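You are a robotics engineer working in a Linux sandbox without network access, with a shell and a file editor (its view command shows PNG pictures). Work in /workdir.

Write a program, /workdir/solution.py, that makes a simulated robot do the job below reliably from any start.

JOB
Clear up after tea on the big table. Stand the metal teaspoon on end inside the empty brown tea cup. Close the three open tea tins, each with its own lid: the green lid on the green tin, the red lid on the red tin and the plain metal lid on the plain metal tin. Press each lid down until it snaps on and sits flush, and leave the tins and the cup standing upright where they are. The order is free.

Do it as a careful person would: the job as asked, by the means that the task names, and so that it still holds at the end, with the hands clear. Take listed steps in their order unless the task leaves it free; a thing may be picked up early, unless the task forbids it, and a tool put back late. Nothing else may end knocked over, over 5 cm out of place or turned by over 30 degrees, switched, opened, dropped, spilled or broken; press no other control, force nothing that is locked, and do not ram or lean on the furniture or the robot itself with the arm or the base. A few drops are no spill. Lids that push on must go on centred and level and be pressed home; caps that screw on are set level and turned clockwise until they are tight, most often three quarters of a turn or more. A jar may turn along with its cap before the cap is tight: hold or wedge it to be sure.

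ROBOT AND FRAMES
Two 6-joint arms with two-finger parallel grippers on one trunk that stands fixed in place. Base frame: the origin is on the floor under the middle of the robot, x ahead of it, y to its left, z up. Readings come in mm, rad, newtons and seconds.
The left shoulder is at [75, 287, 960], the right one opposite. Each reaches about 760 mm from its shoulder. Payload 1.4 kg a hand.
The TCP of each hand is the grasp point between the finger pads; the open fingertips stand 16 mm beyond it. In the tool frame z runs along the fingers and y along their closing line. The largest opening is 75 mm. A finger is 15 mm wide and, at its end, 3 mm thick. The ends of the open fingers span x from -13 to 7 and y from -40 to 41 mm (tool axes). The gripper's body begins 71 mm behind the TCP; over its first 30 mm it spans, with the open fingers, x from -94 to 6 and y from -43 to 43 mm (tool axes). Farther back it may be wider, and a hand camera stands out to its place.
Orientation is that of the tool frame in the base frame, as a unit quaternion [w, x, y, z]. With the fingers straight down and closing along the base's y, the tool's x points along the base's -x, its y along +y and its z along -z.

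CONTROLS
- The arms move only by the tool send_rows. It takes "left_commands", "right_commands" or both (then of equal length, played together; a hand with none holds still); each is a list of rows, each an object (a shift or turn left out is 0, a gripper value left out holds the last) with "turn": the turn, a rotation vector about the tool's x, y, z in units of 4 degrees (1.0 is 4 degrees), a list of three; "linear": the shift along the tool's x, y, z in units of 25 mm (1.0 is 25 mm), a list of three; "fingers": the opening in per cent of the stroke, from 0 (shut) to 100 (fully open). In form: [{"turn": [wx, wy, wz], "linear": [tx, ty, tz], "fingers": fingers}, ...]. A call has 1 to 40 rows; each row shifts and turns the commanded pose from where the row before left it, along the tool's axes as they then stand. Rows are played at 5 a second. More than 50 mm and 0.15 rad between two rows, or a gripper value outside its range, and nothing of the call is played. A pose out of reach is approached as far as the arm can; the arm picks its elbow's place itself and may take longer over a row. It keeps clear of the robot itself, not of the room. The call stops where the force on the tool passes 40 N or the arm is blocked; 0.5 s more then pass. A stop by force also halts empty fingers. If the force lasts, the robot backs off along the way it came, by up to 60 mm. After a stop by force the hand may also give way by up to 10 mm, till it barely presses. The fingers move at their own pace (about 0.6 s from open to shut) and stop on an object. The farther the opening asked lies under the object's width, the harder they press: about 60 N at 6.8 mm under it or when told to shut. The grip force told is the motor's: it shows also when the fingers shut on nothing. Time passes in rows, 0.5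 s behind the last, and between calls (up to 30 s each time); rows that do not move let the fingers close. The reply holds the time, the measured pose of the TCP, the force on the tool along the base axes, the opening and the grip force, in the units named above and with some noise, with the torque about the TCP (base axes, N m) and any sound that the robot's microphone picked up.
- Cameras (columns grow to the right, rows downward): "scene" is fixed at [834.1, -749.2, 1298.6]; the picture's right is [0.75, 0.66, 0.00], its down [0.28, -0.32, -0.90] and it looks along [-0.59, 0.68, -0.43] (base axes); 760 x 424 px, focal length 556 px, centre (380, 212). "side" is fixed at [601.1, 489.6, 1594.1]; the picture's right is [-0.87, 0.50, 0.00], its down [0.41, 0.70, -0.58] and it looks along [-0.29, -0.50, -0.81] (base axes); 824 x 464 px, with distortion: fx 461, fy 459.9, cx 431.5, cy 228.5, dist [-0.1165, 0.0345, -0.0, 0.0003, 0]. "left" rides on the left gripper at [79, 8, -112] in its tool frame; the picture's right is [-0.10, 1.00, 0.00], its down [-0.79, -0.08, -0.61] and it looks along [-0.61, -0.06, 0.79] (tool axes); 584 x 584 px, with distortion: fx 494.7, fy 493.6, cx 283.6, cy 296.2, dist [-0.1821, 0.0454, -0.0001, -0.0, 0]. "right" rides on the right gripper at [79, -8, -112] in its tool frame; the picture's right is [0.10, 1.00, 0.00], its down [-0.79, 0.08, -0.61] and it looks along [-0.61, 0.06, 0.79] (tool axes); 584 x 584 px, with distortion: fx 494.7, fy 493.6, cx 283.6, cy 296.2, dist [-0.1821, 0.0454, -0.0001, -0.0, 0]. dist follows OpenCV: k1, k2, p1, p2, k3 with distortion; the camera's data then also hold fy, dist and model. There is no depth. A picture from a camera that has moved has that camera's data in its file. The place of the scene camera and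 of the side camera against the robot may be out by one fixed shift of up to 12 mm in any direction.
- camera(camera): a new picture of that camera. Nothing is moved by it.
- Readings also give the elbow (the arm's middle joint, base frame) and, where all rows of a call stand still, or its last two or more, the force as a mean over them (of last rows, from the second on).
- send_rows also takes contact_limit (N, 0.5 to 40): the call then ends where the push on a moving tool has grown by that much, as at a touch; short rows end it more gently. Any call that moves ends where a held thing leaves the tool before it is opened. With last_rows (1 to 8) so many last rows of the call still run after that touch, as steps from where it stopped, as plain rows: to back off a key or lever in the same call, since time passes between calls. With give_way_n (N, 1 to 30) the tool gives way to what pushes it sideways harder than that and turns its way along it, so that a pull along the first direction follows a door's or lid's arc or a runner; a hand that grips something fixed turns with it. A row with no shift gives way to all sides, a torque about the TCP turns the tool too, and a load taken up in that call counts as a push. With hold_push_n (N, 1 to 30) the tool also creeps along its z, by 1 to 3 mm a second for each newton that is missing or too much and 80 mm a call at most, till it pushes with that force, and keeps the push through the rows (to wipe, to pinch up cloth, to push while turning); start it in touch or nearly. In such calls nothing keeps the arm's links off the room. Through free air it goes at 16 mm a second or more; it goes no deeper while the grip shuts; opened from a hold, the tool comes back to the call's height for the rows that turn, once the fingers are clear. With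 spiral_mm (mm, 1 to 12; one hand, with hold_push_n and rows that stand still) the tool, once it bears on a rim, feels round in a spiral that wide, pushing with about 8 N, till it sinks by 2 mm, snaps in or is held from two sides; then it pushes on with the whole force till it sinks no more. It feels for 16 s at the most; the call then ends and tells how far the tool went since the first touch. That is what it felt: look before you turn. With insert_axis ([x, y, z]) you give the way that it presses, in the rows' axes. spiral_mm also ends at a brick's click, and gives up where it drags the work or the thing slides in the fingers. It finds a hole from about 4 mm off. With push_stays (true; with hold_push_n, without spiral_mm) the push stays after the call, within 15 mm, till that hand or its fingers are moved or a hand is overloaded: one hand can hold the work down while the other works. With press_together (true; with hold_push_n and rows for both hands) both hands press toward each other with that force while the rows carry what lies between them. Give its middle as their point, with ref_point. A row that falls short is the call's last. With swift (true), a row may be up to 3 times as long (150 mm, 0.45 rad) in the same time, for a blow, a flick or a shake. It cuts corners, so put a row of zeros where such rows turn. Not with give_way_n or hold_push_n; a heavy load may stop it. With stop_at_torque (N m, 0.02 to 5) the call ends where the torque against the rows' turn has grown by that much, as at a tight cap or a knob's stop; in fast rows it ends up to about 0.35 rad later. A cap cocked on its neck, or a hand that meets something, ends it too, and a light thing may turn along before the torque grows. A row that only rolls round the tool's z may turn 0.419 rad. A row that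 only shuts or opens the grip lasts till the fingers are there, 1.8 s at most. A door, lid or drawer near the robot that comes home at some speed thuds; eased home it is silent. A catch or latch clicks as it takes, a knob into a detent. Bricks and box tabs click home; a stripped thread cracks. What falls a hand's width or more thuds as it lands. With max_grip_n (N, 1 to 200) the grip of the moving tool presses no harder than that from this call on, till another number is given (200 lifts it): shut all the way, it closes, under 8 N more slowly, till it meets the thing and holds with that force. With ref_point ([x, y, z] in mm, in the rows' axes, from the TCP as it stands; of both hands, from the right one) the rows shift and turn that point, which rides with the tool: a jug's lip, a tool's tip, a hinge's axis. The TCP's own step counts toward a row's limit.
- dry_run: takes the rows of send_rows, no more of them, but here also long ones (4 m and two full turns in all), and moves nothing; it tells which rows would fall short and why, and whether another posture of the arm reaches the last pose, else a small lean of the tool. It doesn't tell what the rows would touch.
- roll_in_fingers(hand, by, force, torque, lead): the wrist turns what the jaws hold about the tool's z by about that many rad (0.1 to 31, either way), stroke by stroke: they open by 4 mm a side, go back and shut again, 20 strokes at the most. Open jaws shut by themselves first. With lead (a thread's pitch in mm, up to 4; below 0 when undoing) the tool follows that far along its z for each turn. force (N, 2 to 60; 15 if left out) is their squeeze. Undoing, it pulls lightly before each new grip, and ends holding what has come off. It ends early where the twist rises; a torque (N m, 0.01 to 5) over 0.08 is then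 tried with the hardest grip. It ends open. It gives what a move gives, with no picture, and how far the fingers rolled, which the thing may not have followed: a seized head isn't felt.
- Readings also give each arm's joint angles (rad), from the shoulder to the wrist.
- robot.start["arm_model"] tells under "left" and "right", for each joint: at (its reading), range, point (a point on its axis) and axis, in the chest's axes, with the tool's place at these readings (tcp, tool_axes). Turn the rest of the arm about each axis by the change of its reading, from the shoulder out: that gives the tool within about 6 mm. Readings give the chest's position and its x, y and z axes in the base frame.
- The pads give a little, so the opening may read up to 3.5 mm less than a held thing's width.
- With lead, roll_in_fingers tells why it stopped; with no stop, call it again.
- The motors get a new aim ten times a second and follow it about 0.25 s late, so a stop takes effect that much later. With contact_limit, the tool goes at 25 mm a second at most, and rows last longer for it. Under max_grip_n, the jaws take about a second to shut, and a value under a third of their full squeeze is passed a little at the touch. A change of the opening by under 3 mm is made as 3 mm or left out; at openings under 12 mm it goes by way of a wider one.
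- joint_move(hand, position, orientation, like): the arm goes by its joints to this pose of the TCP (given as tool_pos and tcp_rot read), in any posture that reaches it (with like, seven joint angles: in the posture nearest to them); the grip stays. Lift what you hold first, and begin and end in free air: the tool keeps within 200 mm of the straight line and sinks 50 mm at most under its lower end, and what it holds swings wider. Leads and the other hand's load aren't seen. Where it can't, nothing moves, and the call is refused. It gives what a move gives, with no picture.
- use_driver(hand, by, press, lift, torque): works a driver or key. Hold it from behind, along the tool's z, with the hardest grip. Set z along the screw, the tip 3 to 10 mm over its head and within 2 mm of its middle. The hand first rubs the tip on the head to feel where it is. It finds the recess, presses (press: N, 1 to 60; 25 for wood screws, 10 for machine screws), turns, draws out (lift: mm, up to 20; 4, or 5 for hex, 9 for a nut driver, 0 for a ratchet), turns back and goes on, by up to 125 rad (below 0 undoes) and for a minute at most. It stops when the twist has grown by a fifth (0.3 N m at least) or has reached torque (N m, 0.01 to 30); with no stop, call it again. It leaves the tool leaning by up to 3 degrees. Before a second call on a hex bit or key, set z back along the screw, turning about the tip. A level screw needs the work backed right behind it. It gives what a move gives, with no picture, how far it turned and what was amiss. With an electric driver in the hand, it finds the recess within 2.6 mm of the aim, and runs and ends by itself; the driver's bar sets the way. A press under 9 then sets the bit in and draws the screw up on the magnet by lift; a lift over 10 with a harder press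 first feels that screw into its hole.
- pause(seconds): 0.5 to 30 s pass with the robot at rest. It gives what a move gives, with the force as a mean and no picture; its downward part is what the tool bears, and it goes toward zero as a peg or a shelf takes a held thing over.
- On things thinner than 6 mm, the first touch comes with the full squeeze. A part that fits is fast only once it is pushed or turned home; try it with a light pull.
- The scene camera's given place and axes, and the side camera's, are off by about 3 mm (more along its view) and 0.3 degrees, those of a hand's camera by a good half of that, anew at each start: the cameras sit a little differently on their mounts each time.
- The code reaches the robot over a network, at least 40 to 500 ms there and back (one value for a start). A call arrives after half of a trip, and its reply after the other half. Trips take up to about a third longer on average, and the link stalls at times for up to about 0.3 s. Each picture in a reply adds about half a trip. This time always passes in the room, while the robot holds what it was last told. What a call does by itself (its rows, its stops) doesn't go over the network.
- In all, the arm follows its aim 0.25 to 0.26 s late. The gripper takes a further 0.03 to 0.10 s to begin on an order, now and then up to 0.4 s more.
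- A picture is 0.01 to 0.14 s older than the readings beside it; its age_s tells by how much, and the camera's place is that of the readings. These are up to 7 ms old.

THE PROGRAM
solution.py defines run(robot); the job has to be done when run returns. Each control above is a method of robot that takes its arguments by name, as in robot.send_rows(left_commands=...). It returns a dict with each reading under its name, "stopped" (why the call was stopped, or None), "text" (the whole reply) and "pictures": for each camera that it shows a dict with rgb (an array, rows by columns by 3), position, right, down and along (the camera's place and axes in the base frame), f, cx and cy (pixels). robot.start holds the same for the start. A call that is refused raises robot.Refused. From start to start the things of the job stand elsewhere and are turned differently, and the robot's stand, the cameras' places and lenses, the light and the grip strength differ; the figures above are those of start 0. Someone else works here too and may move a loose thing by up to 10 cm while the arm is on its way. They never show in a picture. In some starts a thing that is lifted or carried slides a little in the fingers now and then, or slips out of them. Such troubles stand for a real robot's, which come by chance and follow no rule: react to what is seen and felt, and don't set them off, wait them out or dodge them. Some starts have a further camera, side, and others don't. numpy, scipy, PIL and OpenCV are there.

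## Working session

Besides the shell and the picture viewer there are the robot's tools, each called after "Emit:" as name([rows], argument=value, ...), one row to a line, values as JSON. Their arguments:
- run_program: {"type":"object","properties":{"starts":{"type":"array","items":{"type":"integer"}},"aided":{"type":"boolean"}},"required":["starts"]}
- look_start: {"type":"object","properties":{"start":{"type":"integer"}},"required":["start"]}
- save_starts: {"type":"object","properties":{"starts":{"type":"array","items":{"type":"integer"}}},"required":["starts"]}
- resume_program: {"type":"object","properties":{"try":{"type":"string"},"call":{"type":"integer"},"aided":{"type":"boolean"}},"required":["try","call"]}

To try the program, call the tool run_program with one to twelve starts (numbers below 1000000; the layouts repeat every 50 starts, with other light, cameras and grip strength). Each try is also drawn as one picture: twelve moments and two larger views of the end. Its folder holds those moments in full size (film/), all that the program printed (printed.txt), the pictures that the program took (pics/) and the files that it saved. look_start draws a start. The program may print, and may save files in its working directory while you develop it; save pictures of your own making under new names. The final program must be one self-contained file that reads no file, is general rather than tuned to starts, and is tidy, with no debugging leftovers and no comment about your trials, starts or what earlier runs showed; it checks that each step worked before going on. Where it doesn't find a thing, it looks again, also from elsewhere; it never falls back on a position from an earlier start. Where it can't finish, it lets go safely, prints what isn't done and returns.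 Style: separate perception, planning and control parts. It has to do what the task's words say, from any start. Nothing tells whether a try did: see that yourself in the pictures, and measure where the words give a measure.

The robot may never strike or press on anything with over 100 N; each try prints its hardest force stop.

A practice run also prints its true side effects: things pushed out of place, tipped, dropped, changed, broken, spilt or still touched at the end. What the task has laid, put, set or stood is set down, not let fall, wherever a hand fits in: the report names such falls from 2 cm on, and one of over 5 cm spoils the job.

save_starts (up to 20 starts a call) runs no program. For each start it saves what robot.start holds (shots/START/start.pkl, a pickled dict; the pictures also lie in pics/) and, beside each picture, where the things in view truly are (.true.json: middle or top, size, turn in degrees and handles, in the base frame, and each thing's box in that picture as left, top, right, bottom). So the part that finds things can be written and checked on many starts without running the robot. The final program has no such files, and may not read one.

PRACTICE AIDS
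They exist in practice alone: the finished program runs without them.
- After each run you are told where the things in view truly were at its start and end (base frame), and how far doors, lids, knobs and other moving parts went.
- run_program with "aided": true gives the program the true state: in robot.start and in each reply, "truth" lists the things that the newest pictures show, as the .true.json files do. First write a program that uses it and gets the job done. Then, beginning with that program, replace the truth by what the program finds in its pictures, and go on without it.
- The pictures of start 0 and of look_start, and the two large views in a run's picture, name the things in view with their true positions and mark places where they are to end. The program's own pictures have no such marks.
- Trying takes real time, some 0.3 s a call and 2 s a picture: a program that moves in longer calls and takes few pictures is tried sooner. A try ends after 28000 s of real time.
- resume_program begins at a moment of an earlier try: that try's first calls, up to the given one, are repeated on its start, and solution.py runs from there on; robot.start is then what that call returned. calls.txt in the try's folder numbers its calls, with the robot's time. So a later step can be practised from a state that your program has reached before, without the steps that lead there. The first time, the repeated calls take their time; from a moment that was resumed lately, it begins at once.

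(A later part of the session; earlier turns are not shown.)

```bash
cd /workdir && cat dev/src/00_head.py dev/src/10_arm.py dev/src/20_view.py
```

```text
"""Clear up after tea: close three tins with their lids, stand the teaspoon in the brown cup.

Parts: geometry, the arm's model, perception, planning, control, and the job itself.
Lengths are in mm, angles in rad, positions in the base frame unless said otherwise.
"""
from contextlib import suppress
from dataclasses import dataclass
from itertools import combinations, product
from typing import NamedTuple

import cv2
import numpy as np
from scipy.ndimage import maximum_filter
from scipy.optimize import least_squares
from scipy.spatial.transform import Rotation

# ============================================================ geometry

UP = np.array([0.0, 0.0, 1.0])
DEG = np.pi / 180


def length(v):
    return np.linalg.norm(v, axis=-1)


def unit(v):
    return v / np.maximum(np.linalg.norm(v, axis=-1, keepdims=True), 1e-12)


def rot_x(a):
    c, s = np.cos(a), np.sin(a)
    return np.array([[1, 0, 0], [0, c, -s], [0, s, c]])


def rot_y(a):
    c, s = np.cos(a), np.sin(a)
    return np.array([[c, 0, s], [0, 1, 0], [-s, 0, c]])


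def rot_z(a):
    c, s = np.cos(a), np.sin(a)
    return np.array([[c, -s, 0], [s, c, 0], [0, 0, 1]])


def turn_by(vector):
    return Rotation.from_rotvec(vector).as_matrix()


def turn_of(matrix):
    return Rotation.from_matrix(matrix).as_rotvec()


def angle_between(a, b):
    return np.arctan2(length(np.cross(a, b)), a @ b)


def turn_between(a, b):
    """The shortest turn that takes direction a to direction b."""
    return turn_by(unit(np.cross(a, b)) * angle_between(a, b))


def heading(yaw):
    return np.array([np.cos(yaw), np.sin(yaw), 0.0])


def yaw_of(v):
    return np.arctan2(v[1], v[0])


def across(v, axis):
    """The part of v that lies square to a unit axis."""
    return v - (v @ axis)[..., None] * axis


def square_to(axis):
    """Two unit vectors square to an axis and to each other; for an upright one, y and -x."""
    first = unit(np.cross(axis, [1.0, 0.0, 0.0] if abs(axis[0]) < 0.8 else UP))
    return first, np.cross(axis, first)


def circle(axis, count):
    """Unit vectors evenly spread round an axis."""
    first, second = square_to(axis)
    angles = np.linspace(0, 2 * np.pi, count, endpoint=False)
    return np.outer(np.cos(angles), first) + np.outer(np.sin(angles), second)


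def hand_axes(yaw, pitch):
    """Tool axes with a level closing line; the fingers lean by pitch from straight down toward yaw."""
    return rot_z(yaw) @ rot_y(np.pi - pitch)


class Pose(NamedTuple):
    pos: np.ndarray
    axes: np.ndarray

    def apply(self, points):
        return self.pos + points @ self.axes.T

    def shifted(self, by):
        return Pose(self.pos + by, self.axes)

    def then(self, inner):
        """Where a pose lies that is given in this one's frame."""
        return Pose(self.apply(inner.pos), self.axes @ inner.axes)

    def inverse(self):
        return Pose(-self.pos @ self.axes, self.axes.T)


# ============================================================ the arm's model

class Kinematics:
    """Closed-form model of one arm as its motors read it, measured out of robot.start['arm_model']."""

    def __init__(self, model, chest):
        used = [0, 1, 3, 4, 5, 6]
        points = np.array(model["point"])[used] + chest
        axes = np.array(model["axis"])[used]
        tcp, tool = np.array(model["tcp"]) + chest, np.array(model["tool_axes"]).T
        wrist = points[4] + axes[4] * ((points[3] - points[4]) @ axes[4])
        self.foot = np.array([points[0, 0], points[0, 1], points[1, 2]])
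        self.crank = length(points[1, :2] - points[0, :2])
        self.upper = length(points[2] - points[1])
        self.fore = length(points[3] - points[2])
        self.neck = length(wrist - points[3])
        self.wrist_to_tcp = tool.T @ (tcp - wrist)
        self.home = self.inverse(Pose(tcp, tool))
        sign = np.sign(np.sum(self.frames(self.home)[1] * axes, axis=1))
        spans = np.array(model["range"])[used] - np.array(model["at"])[used, None]
        self.limits = np.sort(self.home[:, None] + sign[:, None] * spans, axis=1)

    def frames(self, q):
        """The pose of the TCP, the joints' axes, and points on them."""
        turn = rot_z(q[0])
        side = turn[:, 1]
        pitch = np.cumsum(q[1:4])
        link = [turn @ [np.sin(a), 0.0, np.cos(a)] for a in pitch]
        shoulder = self.foot + self.crank * turn[:, 0]
        elbow = shoulder + self.upper * link[0]
        knuckle = elbow + self.fore * link[1]
        wrist = knuckle + self.neck * link[2]
        hand = turn @ rot_y(pitch[2])
        tool = hand @ rot_x(q[4]) @ rot_z(q[5])
        axes = np.array([UP, side, side, side, hand[:, 0], tool[:, 2]])
        points = np.array([self.foot, shoulder, elbow, knuckle, wrist, wrist])
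        return Pose(wrist + tool @ self.wrist_to_tcp, tool), axes, points

    def pose(self, q):
        return self.frames(q)[0]

    def inverse(self, pose):
        """Joint angles for a pose; the elbow is straight where the pose is too far."""
        wrist = pose.apply(-self.wrist_to_tcp) - self.foot
        yaw = yaw_of(wrist)
        local = rot_z(-yaw) @ pose.axes
        pitch = np.arctan2(local[0, 2], local[2, 2]) % (2 * np.pi)
        swing = -np.arcsin(np.clip(local[1, 2], -1, 1))
        roll = yaw_of((rot_x(-swing) @ rot_y(-pitch) @ local)[:, 0])
        out = length(wrist[:2]) - self.crank - self.neck * np.sin(pitch)
        high = wrist[2] - self.neck * np.cos(pitch)
        cosine = (out ** 2 + high ** 2 - self.upper ** 2 - self.fore ** 2) / (2 * self.upper * self.fore)
        bend = np.arccos(np.clip(cosine, -1, 1))
        lift = np.arctan2(out, high) - np.arctan2(self.fore * np.sin(bend), self.upper + self.fore * np.cos(bend))
        return np.array([yaw, lift, bend, pitch - lift - bend, swing, roll])

    def room(self, q):
        """How far the joints are from the nearest limit, or from a straight elbow."""
        return min(np.min(q - self.limits[:, 0]), np.min(self.limits[:, 1] - q), q[2] - 0.25)

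    def allowed(self, q):
        """The nearest joint angles that keep within the limits, with the elbow bent."""
        short = max(0.2 - q[2], 0.0)
        return np.clip(q + short * np.array([0, -0.5, 1, -0.5, 0, 0]), self.limits[:, 0] + 0.01, self.limits[:, 1] - 0.01)

    def levers(self, q):
        """How the TCP moves with each joint, one row a joint."""
        pose, axes, points = self.frames(q)
        return np.cross(axes, pose.pos - points)


def read_pose(reply, side):
    w, x, y, z = reply[f"{side}_tcp_rot"]
    return Pose(np.array(reply[f"{side}_tool_pos"], float), Rotation.from_quat([x, y, z, w]).as_matrix())


def camera_pose(picture):
    u, _, vt = np.linalg.svd(np.array([picture["right"], picture["down"], picture["along"]], float).T)
    return Pose(np.array(picture["position"], float), u @ vt)


class ArmModel:
    """Where a hand truly is for given joint readings. The errors are learnt from the hand's pictures."""

    JOINT_DOUBT = np.array([0.5, 0.5, 0.5, 3.0, 3.0, 3.0]) * DEG
    PLACE_DOUBT = 5.0

    def __init__(self, start, side):
        self.side = side
        self.kinematics = Kinematics(start["arm_model"][side], np.array(start["chest position"]))
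        self.mount = read_pose(start, side).inverse().then(camera_pose(start["pictures"][side]))
        self.mount_error = np.zeros(3)
        self.errors = np.zeros(9)

    def pose(self, joints):
        return self.kinematics.pose(joints + self.errors[:6]).shifted(self.errors[6:])

    def joints(self, pose):
        return self.kinematics.inverse(pose.shifted(-self.errors[6:])) - self.errors[:6]

    def joints_in(self, picture):
        """The joint readings at which the hand took a picture."""
        return self.kinematics.inverse(camera_pose(picture).then(self.mount.inverse()))

    def room(self, pose):
        """How freely a pose is reached, in rad of the joints; below zero, it is not."""
        joints = self.joints(pose)
        return min(self.kinematics.room(joints), self.kinematics.room(joints + self.errors[:6]),
                   0.03 + self.gap_to_trunk(self.kinematics.pose(joints)) / 100)

    def gap_to_trunk(self, pose):
        """How much nearer the robot lets a hand come to the trunk's beam and to its own arm's foot."""
        tcp, camera, wrist = pose.apply(np.array([np.zeros(3), self.mount.pos, -self.kinematics.wrist_to_tcp])) \
            - self.kinematics.foot
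        return min(max(camera[0] - 135, camera[2] + 75), max(tcp[0] - 175, tcp[2] + 60),
                   length(camera[:2]) - 100, max(length(wrist[:2]) - 195, wrist[2] - 60))

    def bearing(self, place):
        """The yaw of a place as seen from the arm's foot."""
        return yaw_of(place - self.kinematics.foot)

    def strain(self):
        """The errors as multiples of what is to be expected of them."""
        home = self.kinematics.home
        shift = self.pose(home).pos - self.kinematics.pose(home).pos
        return np.r_[self.errors[:6] / self.JOINT_DOUBT, shift / self.PLACE_DOUBT]


# ============================================================ perception: pictures

TABLE = 740.0
OPEN = 75.0

# Corners of a finger and of the gripper's body in the tool frame; a finger's y counts from its pad.
FINGER_HULL = np.array([[7, 0, 16], [-7, 0, 16], [7, 3.5, 16], [7, 9, -12], [-20, 0, -12], [7, 26, -56],
                        [7, 26, -75], [7, 0, -75], [-60, 0, -75], [-60, 26, -75]], float)
BODY_HULL = np.array(list(product((-94, 8), (-55, 55), (-62, -80))), float)


def finger_hulls(opening):
    return [(FINGER_HULL + [0, opening / 2, 0]) * [1, side, 1] for side in (-1, 1)]


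class Picture:
    """One picture, with its camera's lens and place."""

    def __init__(self, picture):
        self.eye, self.axes = camera_pose(picture)
        self.focal = np.array([picture["f"], picture.get("fy", picture["f"])], float)
        self.middle = np.array([picture["cx"], picture["cy"]], float) - 0.5
        self.dist = np.array(picture.get("dist", np.zeros(5)), float)
        rgb = np.asarray(picture["rgb"])[..., :3].astype(np.float32) / 255
        self.lab = cv2.cvtColor(cv2.GaussianBlur(rgb, (0, 0), 0.7), cv2.COLOR_RGB2Lab)
        self.free = np.zeros(rgb.shape[:2], np.uint8)
        self.free[2:-2, 2:-2] = 1

    def cover(self, points, margin=5):
        """Mark what lies behind a convex body as hidden."""
        hull = cv2.convexHull(np.clip(self.project(points), -3000, 3000).astype(np.int32))
        cv2.fillConvexPoly(self.free, hull, 0)
        cv2.polylines(self.free, [hull], True, 0, 2 * margin)

    def project(self, points):
        local = (points - self.eye) @ self.axes
        xy = local[..., :2] / np.maximum(local[..., 2:], 1.0)
        r2 = np.minimum(np.sum(xy ** 2, axis=-1, keepdims=True), 1.5)
        k1, k2, _, _, k3 = self.dist
        return xy * (1 + r2 * (k1 + r2 * (k2 + r2 * k3))) * self.focal + self.middle

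    def colours(self, pixels):
        return resample(self.lab, pixels, cv2.INTER_LINEAR)

    def sees(self, pixels):
        return resample(self.free, pixels, cv2.INTER_NEAREST) > 0


class View(Picture):
    """A picture of a hand's camera, with the camera placed where the hand truly is."""

    def __init__(self, picture, model, opening):
        super().__init__(picture)
        self.model, self.joints = model, model.joints_in(picture)
        self.place()
        for hull in finger_hulls(opening) + [BODY_HULL]:
            self.cover(self.hand.apply(hull))

    def place(self):
        """Put the camera where the arm's model now says it was."""
        self.hand = self.model.pose(self.joints)
        self.eye, self.axes = self.hand.then(self.model.mount.shifted(self.model.mount_error))


def resample(image, pixels, how):
    flat = pixels.reshape(-1, pixels.shape[-2], 2).astype(np.float32)
    values = cv2.remap(image, flat, None, how, borderMode=cv2.BORDER_REPLICATE)
    return values.reshape(pixels.shape[:-1] + image.shape[2:])


def centre_camera(model, views):
    """Correct the camera's place along the closing line, by where the dark open fingers show."""
    z = np.linspace(-10, 12, 12)
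    inner = np.stack([np.interp(z, (-12, 16), (-20, -7)), np.interp(z, (-12, 12), (-1.1, 0.4)), z], axis=1)
    outer = np.stack([7 + 0 * z, np.interp(z, (-12, 12), (7.4, 3.2)), z], axis=1)
    shifts = np.multiply.outer(np.arange(-4, 4, 0.1), [0, 1, 0])
    contrast = np.zeros(len(shifts))
    for view, side, (edge, outward) in product(views, (-1, 1), ((inner, -1), (outer, 1))):
        for off in (-0.7, 0.7):
            line = (edge + [0, OPEN / 2 + off * outward, 0]) * [1, side, 1]
            light = view.colours(view.project(view.hand.apply(line + shifts[:, None])))[..., 0]
            contrast += np.sign(off) * light.mean(axis=1)
    model.mount_error -= shifts[np.argmax(cv2.blur(contrast[:, None], (1, 9)))]
    for view in views:
        view.place()
```

```bash
cd /workdir && cat dev/src/22_fit.py dev/src/24_find.py
```

```text
# ============================================================ perception: shapes and their fit

@dataclass(frozen=True)
class Round:
    """A round thing, placed by the middle of its top. Its circles are (radius, depth below the top).

    Rims show all the way round from above, bands on the near side only; a wall joins two circles.
    Its colour is read on the circles of its skin.
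    """
    height: float
    radius: float
    rims: tuple
    bands: tuple
    walls: tuple
    skin: tuple
    least_score: float = 0.68

    def outline(self, axes, toward):
        """The edges shown to an eye that lies at toward from it: points and their tangents."""
        axis = axes[:, 2]
        front = unit(across(toward, axis))
        side = np.cross(axis, front)
        above, away = toward @ axis, max(toward @ front, 1e-6)
        points, tangents = [], []
        for number, (radius, depth) in enumerate(self.rims + self.bands):
            if number < len(self.rims) and above + depth > 0.06 * away:
                angles = np.linspace(-np.pi, np.pi, 60, endpoint=False)
            else:
                angles = np.linspace(-0.88, 0.88, 24) * np.arccos(min(radius / away, 1.0))
            out = np.outer(np.cos(angles), front) + np.outer(np.sin(angles), side)
            points.append(radius * out - depth * axis)
            tangents.append(np.cross(axis, out))
        for (r0, d0), (r1, d1) in self.walls:
            cosine = (r0 - (r1 - r0) / (d1 - d0) * (above + d0)) / away
            for sign in (-1, 1) if abs(cosine) < 1 else ():
                out = cosine * front + sign * np.sqrt(1 - cosine ** 2) * side
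                line = np.linspace(r0 * out - d0 * axis, r1 * out - d1 * axis, max(4, int((d1 - d0) / 3.5)))
                points.append(line)
                tangents.append(np.tile(unit(line[1] - line[0]), (len(line), 1)))
        return np.vstack(points), np.vstack(tangents)

    def hull(self):
        ring = self.radius * circle(UP, 24)
        return np.vstack([ring, ring - self.height * UP])


def closed(tin, lid):
    """The shape of a tin with its lid pressed home."""
    def lowered(circles):
        return tuple((radius, depth + LID_RISE) for radius, depth in circles)

    return Round(tin.height + LID_RISE, lid.radius, lid.rims, lid.bands + lowered(tin.bands[2:]),
                 lid.walls + (lowered(tin.walls[-1]),), lowered(tin.skin))


class Teaspoon:
    """The spoon as it lies, placed by the point of the table under its middle; x runs toward the bowl."""

    END, NECK, BOWL, TIP = -70.0, 20.0, 47.5, 70.0
    BOWL_HEIGHT = 11.5

    def spine(self, x):
        """Points on the middle line of the handle."""
        return np.stack([x, 0 * x, np.interp(x, (self.END, self.NECK), (2.0, 13.0))], axis=-1)

    def outline(self, axes, toward):
        x = np.linspace(self.END + 4, self.NECK, 24)
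        half = np.outer(np.interp(x, (self.END, self.END + 22, self.NECK), (4.3, 4.3, 2.0)), [0, 1, 0])
        angles = np.linspace(-2.7, 2.7, 30)
        bowl = np.stack([self.BOWL + (self.TIP - self.BOWL) * np.cos(angles),
                         14 * np.sin(angles) * (1 - 0.12 * np.cos(angles)), self.BOWL_HEIGHT + 0 * angles], axis=1)
        end = [[self.END + 1, -1.5, 2.0], [self.END + 1, 1.5, 2.0]]
        lines = [line @ axes.T for line in (self.spine(x) + half, self.spine(x) - half, bowl, np.array(end))]
        return np.vstack(lines), np.vstack([unit(np.gradient(line, axis=0)) for line in lines])

    def hull(self):
        return self.outline(np.eye(3), UP)[0][::3]


CADDY_LID = Round(28.0, 37.4, rims=((36.75, 0.2),), bands=((37.4, 27.0),), walls=(((37.4, 3.0), (37.4, 26.0)),),
                  skin=((10, 0), (20, 0), (30, 0), (37, 8), (37, 18)), least_score=0.75)
METAL_LID = Round(28.0, 36.5, rims=((35.5, 0.2),), bands=((36.5, 27.2),), walls=(((36.5, 3.0), (36.5, 26.0)),),
                  skin=((10, 0), (20, 0), (30, 0)))
CADDY = Round(109.0, 36.0, rims=((33.6, 0.2),), bands=((33.6, 23.2), (35.9, 24.1), (35.9, 26.1)),
              walls=(((33.6, 3.0), (33.6, 20.0)), ((35.9, 31.0), (35.9, 102.0))),
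              skin=((36, 31), (36, 40), (36, 50), (36, 60), (36, 68)))
METAL_TIN = Round(131.0, 36.0, rims=((32.6, 0.2),), bands=((32.7, 23.7), (35.8, 31.3), (35.8, 124.0)),
                  walls=(((32.7, 3.0), (32.7, 20.0)), ((35.8, 38.0), (35.8, 118.0))),
                  skin=((36, 40), (36, 55), (36, 70), (36, 85)))
CUP = Round(78.0, 34.0, rims=((33.8, 0.0), (29.6, 0.0)), bands=((33.5, 4.2), (33.5, 8.2)),
            walls=(((33.5, 12.0), (31.4, 52.0)),), skin=((10, 0), (20, 0), (32, 20), (31, 35)))
SPOON = Teaspoon()
LID_RISE = 4.0


@dataclass
class Fix:
    """A fitted pose: how well the edges match, what part of them is in view, and the covariance."""
    pos: np.ndarray
    axes: np.ndarray
    score: float
    seen: float
    spread: np.ndarray

    @property
    def axis(self):
        return self.axes[:, 2]


def standing(pos, axis=UP):
    return Pose(pos, np.column_stack(square_to(axis) + (axis,)))


def edges_near(view, points, tangents, reach):
    """For each point: its pixel and normal, and the places and strengths of the edges along the normal."""
    pixels = view.project(points)
    along = unit(view.project(points + 0.3 * tangents) - pixels)
    normals = along[:, ::-1] * [1, -1]
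    steps = np.arange(-reach - 2, reach + 3)
    grid = (pixels[:, None, None] + np.linspace(-3, 3, 5)[:, None, None] * along[:, None, None]
            + steps[:, None] * normals[:, None, None])
    profile = view.colours(grid).mean(axis=1)
    slope = length(profile[:, 2:] - profile[:, :-2]) / 2
    free = view.sees(grid[:, 2])[:, 2:-2]
    before, here, after = slope[:, :-2], slope[:, 1:-1], slope[:, 2:]
    peak = (here > before) & (here >= after) & free
    places = steps[2:-2] + peak * 0.5 * (before - after) / np.minimum(before - 2 * here + after, -1e-6)
    return pixels, normals, places, peak * here ** 2 / (here ** 2 + 1.5 ** 2), free[:, reach]


def fit(view, shape, guess, slack, lean, spin=0.1 * DEG, reaches=(14, 8, 5, 3)):
    """Move a shape, by about slack, lean and spin at most, until its outline lies on the picture's edges."""
    prior = np.diag(np.r_[np.broadcast_to(slack, 3), lean, lean, spin] ** -2.0)
    change = np.zeros(6)
    for reach in reaches:
        pos = guess.pos + change[:3]
        points, tangents = shape.outline(guess.axes @ turn_by(change[3:]), view.eye - pos)
        pixels, normals, places, strengths, free = edges_near(view, pos + points, tangents, reach)
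        moves = list(np.eye(3)) + [np.cross(hinge, points) for hinge in guess.axes.T]
        slopes = np.stack([np.sum((view.project(pos + points + 0.01 * move) - pixels) * normals, axis=1) / 0.01
                           for move in moves], axis=1)
        step = np.zeros(6)
        for blur in np.geomspace(reach / 2, max(reach / 5, 0.7), 6):
            weights = strengths * np.exp(-0.5 * ((places - (slopes @ step)[:, None]) / blur) ** 2)
            weights /= (weights.sum(axis=1, keepdims=True) + 0.15) * 4 * max(blur, 1.0) ** 2
            normal = slopes.T @ (slopes * weights.sum(axis=1)[:, None]) + prior
            step = np.linalg.solve(normal, slopes.T @ (weights * places).sum(axis=1) - prior @ change)
        change += step
    hits = (strengths * np.exp(-0.5 * ((places - (slopes @ step)[:, None]) / 1.2) ** 2)).max(axis=1)
    return Fix(guess.pos + change[:3], guess.axes @ turn_by(change[3:]), hits[free].sum() / (free.sum() + 3),
               free.mean(), np.linalg.inv(normal))


# ============================================================ perception: finding things

SEARCHED = (200.0, 720.0), (-560.0, 560.0)
MAP_STEP = 2.0
MAP_X, MAP_Y = np.mgrid[-24:25, -24:25] * MAP_STEP


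def from_above(view, height):
    """The picture laid flat on a level plane: its points, their colours, and which of them are in view."""
    xs, ys = (np.arange(low, high, MAP_STEP) for low, high in SEARCHED)
    grid = np.stack(np.meshgrid(xs, ys, [height], indexing="ij"), axis=-1)[:, :, 0]
    pixels = view.project(grid)
    return grid, view.colours(pixels), view.sees(pixels)


def ring_kernel(radius, width):
    ring = np.exp(-0.5 * ((np.hypot(MAP_X, MAP_Y) - radius) / width) ** 2)
    return ring / ring.sum()


def peaks(grid, response, least, count):
    found = (response == maximum_filter(response, 15)) & (response > least)
    return grid[found][np.argsort(-response[found])[:count]]


def ring_places(view, shape):
    """Places where a ring of the size of a shape's top shows at the height of that top."""
    grid, lab, free = from_above(view, TABLE + shape.height)
    gx, gy = (cv2.Sobel(lab, cv2.CV_32F, *order) / 8 for order in ((0, 1), (1, 0)))
    weight = cv2.erode(free.astype(np.float32), None) / (np.sum(gx ** 2 + gy ** 2, axis=-1) + 1.5 ** 2)
    lines = np.sum(gx ** 2 - gy ** 2, axis=-1) * weight, np.sum(2 * gx * gy, axis=-1) * weight
    twice = 2 * np.arctan2(MAP_Y, MAP_X)
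    rings = [ring_kernel(scale * shape.rims[0][0], 1.5) for scale in (0.92, 1.0, 1.08)]
    response = np.max([cv2.filter2D(lines[0], -1, ring * np.cos(twice))
                       + cv2.filter2D(lines[1], -1, ring * np.sin(twice)) for ring in rings], axis=0)
    return peaks(grid, response, 0.25, 7)


def skin_colours(view, shape, fix):
    """Lightness, chroma and hue (in degrees) of the parts of a fitted thing that tell its colour."""
    out = circle(fix.axis, 36)
    facing = out @ unit(across(view.eye - fix.pos, fix.axis)) > 0.4
    points = np.vstack([radius * out[facing | (depth == 0)] - depth * fix.axis for radius, depth in shape.skin])
    pixels = view.project(fix.pos + points)
    light, a, b = view.colours(pixels)[view.sees(pixels)].T
    return light, np.hypot(a, b), np.degrees(np.arctan2(b, a))


def looks_like(name, view, shape, fix):
    """Whether a fitted thing has the colours of the thing of that name."""
    light, chroma, hue = skin_colours(view, shape, fix)
    if len(light) < 12:
        return False
    green = np.mean((hue > 104) & (chroma > 14))
    red = np.mean((hue > 0) & (hue < 50) & (chroma > 28))
    most = 0.5 if name.endswith("lid") else 0.06
    if name.startswith("green"):
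        return green > max(most, 3 * red)
    if name.startswith("red"):
        return red > max(most, 3 * green)
    if name == "cup":
        return np.median(light) < 32 and 25 < np.median(hue) < 80
    return np.median(light) > 20 and max(green, red) < 1.2 * most


def find_round_things(view, shapes):
    """Names and fixes of the named shapes that stand in a picture taken from well above them."""
    found = []
    for shape in dict.fromkeys(shapes.values()):
        for place in ring_places(view, shape):
            fix = fit(view, shape, standing(place), 25.0, 4 * DEG)
            if fix.score > shape.least_score and fix.seen > 0.45 and abs(fix.pos[2] - place[2]) < 35:
                found += [(name, fix) for name in shapes if shapes[name] is shape and looks_like(name, view, shape, fix)]
    return found


def find_spoon(view):
    """The spoon lying on the table, or None: a grey blob on the wood with a grey line running from it."""
    grid, lab, free = from_above(view, TABLE + SPOON.BOWL_HEIGHT)
    if free.sum() < 100:
        return None
    wood = max(np.percentile(lab[..., 2][free], 70), 8.0)

    def greyness(colours):
        return np.clip(1 - colours[..., 2] / wood, 0, 1)

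    def handle_contrast(places, turns):
        spine = SPOON.spine(np.linspace(SPOON.END + 5, SPOON.NECK - 5, 16))
        lanes = spine + np.array([[0, 0, 0], [0, -10, 0], [0, 10, 0]])[:, None]
        pixels = view.project(places[:, None] + np.einsum("tij,lpj->ltpi", turns, lanes))
        middle, left, right = greyness(view.colours(pixels))
        return np.mean(np.clip(middle - np.maximum(left, right), -0.1, 0.3) * view.sees(pixels[0]), axis=1)

    grey = np.where(free, greyness(lab), 0.3).astype(np.float32)
    blobs = cv2.filter2D(grey, -1, ring_kernel(0, 7.0) - ring_kernel(29, 3.0))
    turns = np.array([rot_z(yaw) for yaw in np.arange(0, 360, 1.5) * DEG])
    found = []
    for bowl in peaks(grid, blobs, 0.25, 12):
        places = bowl - turns @ [SPOON.BOWL, 0, SPOON.BOWL_HEIGHT]
        best = np.argmax(handle_contrast(places, turns))
        fix = fit(view, SPOON, Pose(places[best], turns[best]), (8.0, 8.0, 1.0), 0.5 * DEG, 4 * DEG, (8, 5, 3, 3))
        if fix.score > 0.6 and fix.seen > 0.7 and handle_contrast(fix.pos[None], fix.axes[None])[0] > 0.2:
            found.append(fix)
    return max(found, key=lambda fix: fix.score, default=None)


def best_fit(view, shape, guesses, *freedom):
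    return max((fit(view, shape, guess, *freedom) for guess in guesses), key=lambda fix: fix.score)


def find_close_by(view, name, shape, top):
    """The fix of a standing thing that a close picture shows within some millimetres of top, or None."""
    guesses = [standing(top + [x, y, 0]) for x, y in product((-12, -4, 4, 12), repeat=2)]
    fix = best_fit(view, shape, guesses, (8.0, 8.0, 4.0), 1.5 * DEG)
    return fix if fix.score > 0.5 and fix.seen > 0.3 and looks_like(name, view, shape, fix) else None


def find_spoon_close_by(view, spoon):
    """The fix of the spoon if a close picture shows it lying within some millimetres of that pose, or None."""
    guesses = [Pose(spoon.pos + spoon.axes @ [x, y, 0], spoon.axes) for x, y in product((-5, 5), (-8, -4, 0, 4, 8))]
    fix = best_fit(view, SPOON, guesses, (5.0, 5.0, 1.0), 0.5 * DEG, 2 * DEG)
    note('  spoon close', fix.pos - spoon.pos, fix.score, fix.seen)  #D
    return fix if fix.score > 0.5 else None


def cup_has_gone(before, after, rim):
    """Whether the light table shows in a fixed camera's later picture where the dark cup stood."""
    inside = np.vstack([radius * circle(UP, 12) - depth * UP for radius, depth in product((12, 24), (0, 15, 30, 45))])
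    pixels = before.project(rim + inside)
    change = after.colours(pixels) - before.colours(pixels)
    note('  cup change', np.mean((change[:, 0] > 12) & (change[:, 2] > 8) & before.sees(pixels)))  #D
    return np.mean((change[:, 0] > 12) & (change[:, 2] > 8) & before.sees(pixels)) > 0.15


def find_in_hand(view, shape, held):
    """The pose in the tool frame of a held lid, which may have slid or turned from held, or None."""
    guesses = [view.hand.then(Pose(held.pos + [x, 0, z], rot_y(turn * DEG) @ held.axes))
               for x, z, turn in product((-6, 0, 6), (-6, 0, 6), (-12, 0, 12))]
    fix = best_fit(view, shape, guesses, 5.0, 6 * DEG)
    return view.hand.inverse().then(fix) if fix.score > 0.5 else None
```

```bash
cd /workdir && cat dev/src/26_scene.py dev/src/30_plan.py
```

```text
# ============================================================ perception: the scene

class Sighting:
    """A standing thing as one picture shows it, kept in the camera's own frame."""

    def __init__(self, name, view, shape, fix):
        self.name, self.view, self.shape, self.seen = name, view, shape, fix.seen
        self.top, self.axis = (fix.pos - view.eye) @ view.axes, fix.axis @ view.axes
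        range_doubt = np.r_[0.008 * (fix.pos - view.eye), 0.0, 0.0]
        spread = fix.spread[:5, :5] + np.outer(range_doubt, range_doubt) + np.diag([0.8] * 3 + [0.4 * DEG] * 2) ** 2
        self.whiten = np.linalg.inv(np.linalg.cholesky(spread[2:, 2:]))
        self.gain = spread[:2, 2:] @ np.linalg.inv(spread[2:, 2:])

    def measure(self):
        """Its top if it stands upright on the table, and by how many sigmas the picture says otherwise."""
        top, axis = self.view.eye + self.view.axes @ self.top, self.view.axes @ self.axis
        amiss = np.array([top[2] - TABLE - self.shape.height, axis[0], axis[1]])
        return np.append(top[:2] - self.gain @ amiss, TABLE + self.shape.height), self.whiten @ amiss


def calibrate(models, sightings):
    """Find the arms' errors with which things stand upright on the table and stay put between pictures."""
    sure = [s for s in sightings if s.seen > 0.55]
    views = {s.view for s in sure}
    pairs = []
    for late, sighting in enumerate(sure):
        pairs += [(early, late) for early in range(late) if sure[early].name == sighting.name][-2:]

    def residuals(errors):
        for model, own in zip(models, errors.reshape(len(models), -1)):
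            model.errors = own
        for view in views:
            view.place()
        measures = [s.measure() for s in sure]
        return np.concatenate([model.strain() for model in models] + [amiss for _, amiss in measures]
                              + [(measures[a][0] - measures[b][0])[:2] / 2.0 for a, b in pairs])

    errors = np.concatenate([model.errors for model in models])
    scale = np.tile([DEG] * 6 + [3.0] * 3, len(models))
    for tolerance in (8.0, 2.0):
        errors = least_squares(residuals, errors, x_scale=scale, loss="cauchy", f_scale=tolerance, ftol=1e-3).x
    residuals(errors)
    for sighting in sightings:
        sighting.view.place()


class Scene:
    """What is known of the table: where the top of each round thing, and the spoon, were last seen."""

    def __init__(self, models):
        self.models = models
        self.shapes = {"green lid": CADDY_LID, "red lid": CADDY_LID, "metal lid": METAL_LID,
                       "green tin": CADDY, "red tin": CADDY, "metal tin": METAL_TIN, "cup": CUP}
        self.sightings = []
        self.places = {}
        self.spoon = None

    def take_in(self, views):
        """Learn from pictures taken from above; gives the names of the things found in them."""
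        fresh = [Sighting(name, view, self.shapes[name], fix)
                 for view in views for name, fix in find_round_things(view, self.shapes)]
        found = self.add(fresh)
        for view in views:
            view.place()
        spoon = max(filter(None, map(find_spoon, views)), key=lambda fix: fix.score, default=None)
        if spoon:
            self.spoon = spoon
            found.add("spoon")
        return found

    def add(self, fresh):
        self.sightings += fresh
        calibrate(self.models, self.sightings)
        found = set()
        for sighting in fresh:
            top, amiss = sighting.measure()
            if length(amiss) < 5:
                self.places[sighting.name] = top
                found.add(sighting.name)
        return found

    def confirm(self, view, name):
        """The exact fix of a thing in a close picture, or None if it is not where it was."""
        shape = self.shapes[name]
        fix = find_close_by(view, name, shape, self.places[name])
        if fix is None:
            return None
        sighting = Sighting(name, view, shape, fix)
        self.add([sighting])
        view.place()
        return fit(view, shape, standing(sighting.measure()[0]), (3.0, 3.0, 1.5), 0.5 * DEG, reaches=(8, 5, 3))

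    def place_of(self, name):
        if name == "spoon":
            return self.spoon.pos if self.spoon else None
        return self.places.get(name)

    def forget(self, name):
        if name == "spoon":
            self.spoon = None
        self.places.pop(name, None)

    def put_together(self, lid, tin):
        self.shapes[tin] = closed(self.shapes[tin], self.shapes.pop(lid))
        self.places[tin] = self.places[tin] + LID_RISE * UP
        self.forget(lid)

    def back(self):
        """How far out the table is taken to hold nothing but the things of the job."""
        return np.median([top[0] for name, top in self.places.items() if not name.endswith("lid")])

    def spoon_spots(self):
        """Other poses for the spoon, nearest first, in which it lies where things have been seen standing."""
        feet = np.vstack([s.measure()[0] + 30 * circle(UP, 8) for s in self.sightings if length(s.measure()[1]) < 3])
        table = cv2.convexHull(feet[:, :2].astype(np.float32))
        shifts = sorted(product(range(-120, 121, 30), range(-200, 201, 50), [0]), key=lambda shift: np.hypot(*shift[:2]))
        for shift, yaw in product(shifts, np.arange(0, 360, 30) * DEG):
            spoon = Pose(self.spoon.pos + shift, rot_z(yaw))
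            ends = spoon.apply(np.outer([SPOON.END, SPOON.BOWL], [1, 0, 0]))
            if all(cv2.pointPolygonTest(table, (x, y), False) > 0 for x, y, _ in ends):
                yield spoon

    def posts(self, *but):
        """The things as upright cylinders: rows of x, y, radius and the top's height."""
        rows = [(*top[:2], self.shapes[name].radius, top[2]) for name, top in self.places.items() if name not in but]
        if self.spoon and "spoon" not in but:
            rows += [(*(self.spoon.pos + x * self.spoon.axes[:, 0])[:2], radius, TABLE + 14)
                     for x, radius in ((-60, 10), (-40, 10), (-20, 10), (0, 10), (20, 10), (40, 15), (55, 15))]
        return np.array(rows).reshape(-1, 4)


# ============================================================ planning

CLEAR_HEIGHT = TABLE + 165.0
NO_LOAD = np.zeros((0, 3))
GRIP_DEPTH = 5.0
SPOON_OPENING = 32.0
CUP_DEPTH = 69.0
CUP_ENTRY = CUP_DEPTH + 15.0
GOOD, FAIR, POOR = 16.0, 8.0, -12.0
CAMERA_HULL = np.array(list(product((-24, 24), (-24, 24), (2, -28))), float)
WRIST_HULL = np.array(list(product((-80, 0), (-36, 36), (-100, -200))), float)


def wire(corners):
    """Points on all the lines between the corners of a convex body."""
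    return np.vstack([np.linspace(a, b, 2 + int(length(b - a) / 20)) for a, b in combinations(corners, 2)])


class LidPlan(NamedTuple):
    merit: float
    side: str
    yaw: float
    pitch: float


class SpoonGrip(NamedTuple):
    """A grip on the handle at along; the hand faces the bowl (1) or the handle's end (-1) and leans by pitch."""
    facing: int
    pitch: float
    along: float

    def held(self):
        """The spoon's pose in the tool frame, if the fingertips were on the table as they shut."""
        reach_down = 16 * np.cos(self.pitch) + 7 * abs(np.sin(self.pitch))
        pos = np.array([self.along - self.facing * 11 * np.sin(self.pitch), 0.0, reach_down + 0.5])
        return Pose(pos, hand_axes(0.0 if self.facing > 0 else np.pi, self.pitch)).inverse()

    def load(self):
        return self.held().apply(SPOON.hull())

    def hand_for(self, spoon):
        return Pose(spoon.pos, spoon.axes).then(self.held().inverse())


class SpoonPlan(NamedTuple):
    """With lay_at, the spoon is only laid down there, to be taken anew."""
    merit: float
    side: str
    grip: SpoonGrip
    lay_at: Pose


def gap_to(posts, points):
    """The least distance from points to upright cylinders; below zero inside."""
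    out = length(points[:, None, :2] - posts[:, :2]) - posts[:, 2]
    over = points[:, None, 2] - posts[:, 3]
    return np.min(np.where((out > 0) & (over > 0), np.hypot(out, over), np.maximum(out, over)), initial=np.inf)


def lid_way(top, yaw, pitch):
    """Hand poses at a lid with its top there: to look at it, just behind it, and round it."""
    grasp = Pose(top - GRIP_DEPTH * UP, hand_axes(yaw, pitch))
    behind = grasp.shifted(-35 * heading(yaw))
    return behind.shifted(48 * UP), behind, grasp


def lid_in_hand(pitch):
    return lid_way(np.zeros(3), 0.0, pitch)[2].inverse().then(standing(np.zeros(3)))


def spoon_in_cup(rim, yaw, lean):
    """The spoon with its bowl on the cup's bottom and its handle leaning away from yaw, just off the rim."""
    axes = rot_z(yaw) @ rot_y(np.pi / 2 - lean)
    tip = rim - CUP_DEPTH * UP + max(CUP_DEPTH * np.tan(lean) - 19, 0.0) * heading(yaw)
    return Pose(tip - axes @ [SPOON.TIP, 0, SPOON.BOWL_HEIGHT], axes)


class Planner:
    """Chooses poses that one arm reaches and in which its hand keeps clear of the things on the table."""

    def __init__(self, model, scene):
        self.model, self.scene = model, scene
        camera = model.mount.apply(CAMERA_HULL)
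        stalk = np.vstack([camera[camera[:, 2] < model.mount.pos[2]], [[0, -20, -110], [0, 20, -110]]])
        body = np.vstack([wire(hull) for hull in (BODY_HULL - [0, 0, 9], WRIST_HULL, camera, stalk)])
        self.hands = {opening: np.unique(np.vstack([body] + [wire(hull) for hull in finger_hulls(opening)]).round(), axis=0)
                      for opening in (OPEN, SPOON_OPENING)}

    def hover(self, pose, load=NO_LOAD):
        """A pose above the given one, drawn in if need be, with hand and load over everything on the table."""
        lowest = pose.apply(np.vstack([self.hands[OPEN], load]))[:, 2].min()
        above = pose.shifted(max(CLEAR_HEIGHT - lowest, 0.0) * UP)
        inward = -heading(self.model.bearing(pose.pos))
        choices = (above.shifted(back * inward) for back in range(0, 150, 20))
        return next((choice for choice in choices if self.model.room(choice) > 0.03), above)

    def viewpoint(self, point, yaw, height=345.0):
        """A reachable pose with the camera that high over the table and the point in its clear field, or None."""
        for pitch in np.arange(10, 45, 8) * DEG:
            axes = hand_axes(yaw, pitch)
            sight = axes @ rot_y(-20 * DEG) @ UP
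            eye = point + sight * (TABLE + height - point[2]) / sight[2]
            pose = Pose(eye - axes @ self.model.mount.pos, axes)
            if self.model.room(pose) > 0.1:
                return pose
        return None

    def merit(self, way, target, opening=OPEN, load=NO_LOAD):
        """How good it is to come down from above and go through the poses of way; -inf if out of reach.

        It counts the gap to other things and to the table, the joints' room, and how far the hand
        juts out behind the target, where things stand that are not known.
        """
        room = min(self.model.room(pose) for pose in way)
        if room < 0.03:
            return -np.inf
        above = self.hover(way[0], load)
        if self.model.room(above) < 0.03:
            return -np.inf
        way = [Pose(pos, above.axes) for pos in np.linspace(above.pos, way[0].pos, 4)[1:-1]] + list(way)
        hand = self.hands[opening]
        points = np.vstack([pose.apply(np.vstack([hand, load])) for pose in way])
        bulk = np.vstack([pose.apply(hand[hand[:, 2] < -35]) for pose in way])
        gap = min(gap_to(self.scene.posts(target), points), gap_to(self.scene.posts(), bulk), bulk[:, 2].min() - TABLE)
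        low = points[points[:, 2] < TABLE + 200]
        jut = np.max(low[:, 0], initial=0.0) - max(self.scene.place_of(target)[0] + 45, self.scene.back())
        return min(gap, 10 + 0.5 * (gap - 10), 18) + 30 * min(room, 0.2) - 0.3 * max(jut, 0.0) - 6

    def approach(self, name, pitch, load=NO_LOAD):
        """The best (merit, yaw) for taking the lid of that name, or for setting the load on that tin."""
        top = self.scene.places[name] + (LID_RISE * UP if len(load) else 0.0)
        bearing = self.model.bearing(top)
        far = 0.02 * (length(top - self.model.kinematics.foot) - 450)
        options = []
        for turn in np.arange(-100, 101, 10) * DEG:
            way = lid_way(top, bearing + turn, pitch)
            merit = self.merit(way[::2] if len(load) else way, name, load=load)
            options.append((merit - 7 * abs(turn) - far, bearing + turn))
        return max(options)

    def plan_lid(self, lid, tin):
        plans = []
        for pitch in np.array([30, 35, 25, 40, 20]) * DEG:
            taking, yaw = self.approach(lid, pitch)
            setting, _ = self.approach(tin, pitch, lid_in_hand(pitch).apply(self.scene.shapes[lid].hull()))
            merit = 0.75 * min(taking, setting) + 0.25 * max(taking, setting) - 0.25 * abs(pitch / DEG - 30)
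            plans.append(LidPlan(merit, self.model.side, yaw, pitch))
            if merit > GOOD:
                break
        return max(plans)

    def plan_press(self, tin):
        merit, yaw = self.approach(tin, 30 * DEG)
        return LidPlan(merit, self.model.side, yaw, 30 * DEG)

    def at_spoon(self, grip, spoon):
        """The merit of taking the spoon, or laying it down, in that pose with that grip."""
        return self.merit([grip.hand_for(spoon)], "spoon", SPOON_OPENING, grip.load())

    def into_cup(self, grip):
        """The best (merit, yaw, lean) for standing the spoon in the cup from that grip."""
        rim, options = self.scene.places["cup"], []
        if self.viewpoint(rim, self.model.bearing(rim)) is None:
            return -np.inf, 0.0, 0.0
        for yaw, lean in product(np.arange(0, 360, 15) * DEG, np.array([12, 20, 26]) * DEG):
            hand = grip.hand_for(spoon_in_cup(rim, yaw, lean))
            merit = self.merit([hand.shifted(CUP_ENTRY * UP), hand], "cup", SPOON_OPENING, grip.load())
            options.append((merit - 0.15 * abs(lean / DEG - 20) - 2 * abs(self.model.joints(hand)[5]), yaw, lean))
        return max(options)


def plan_spoon(planners, scene):
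    """How to take the spoon so that it can be stood in the cup, or else to lay it down more handily."""
    grips = [(planner, SpoonGrip(*choice)) for planner in planners
             for choice in product((1, -1), np.arange(-16, 33, 8) * DEG, (-28.0, -42.0))]
    for_cup = [(planner.into_cup(grip)[0], planner, grip) for planner, grip in grips if grip.facing > 0]
    for_cup = sorted((entry for entry in for_cup if entry[0] > 0), key=lambda entry: -entry[0])

    def direct(spoon):
        best = SpoonPlan(-np.inf, "", None, None)
        for merit, planner, grip in for_cup:
            if merit > best.merit:
                best = max(best, SpoonPlan(min(merit, planner.at_spoon(grip, spoon)), planner.model.side, grip, None),
                           key=lambda plan: plan.merit)
        return best

    best = direct(scene.spoon)
    takes = sorted(((planner.at_spoon(grip, scene.spoon), planner, grip) for planner, grip in grips),
                   key=lambda entry: -entry[0])[:8]
    for spoon in scene.spoon_spots():
        if best.merit > FAIR:
            break
        later = direct(spoon).merit
        for merit, planner, grip in takes:
            if min(merit, later) - 3 > best.merit:
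                merit = min(merit, later, planner.at_spoon(grip, spoon)) - 3
                best = max(best, SpoonPlan(merit, planner.model.side, grip, spoon), key=lambda plan: plan.merit)
    return best
```

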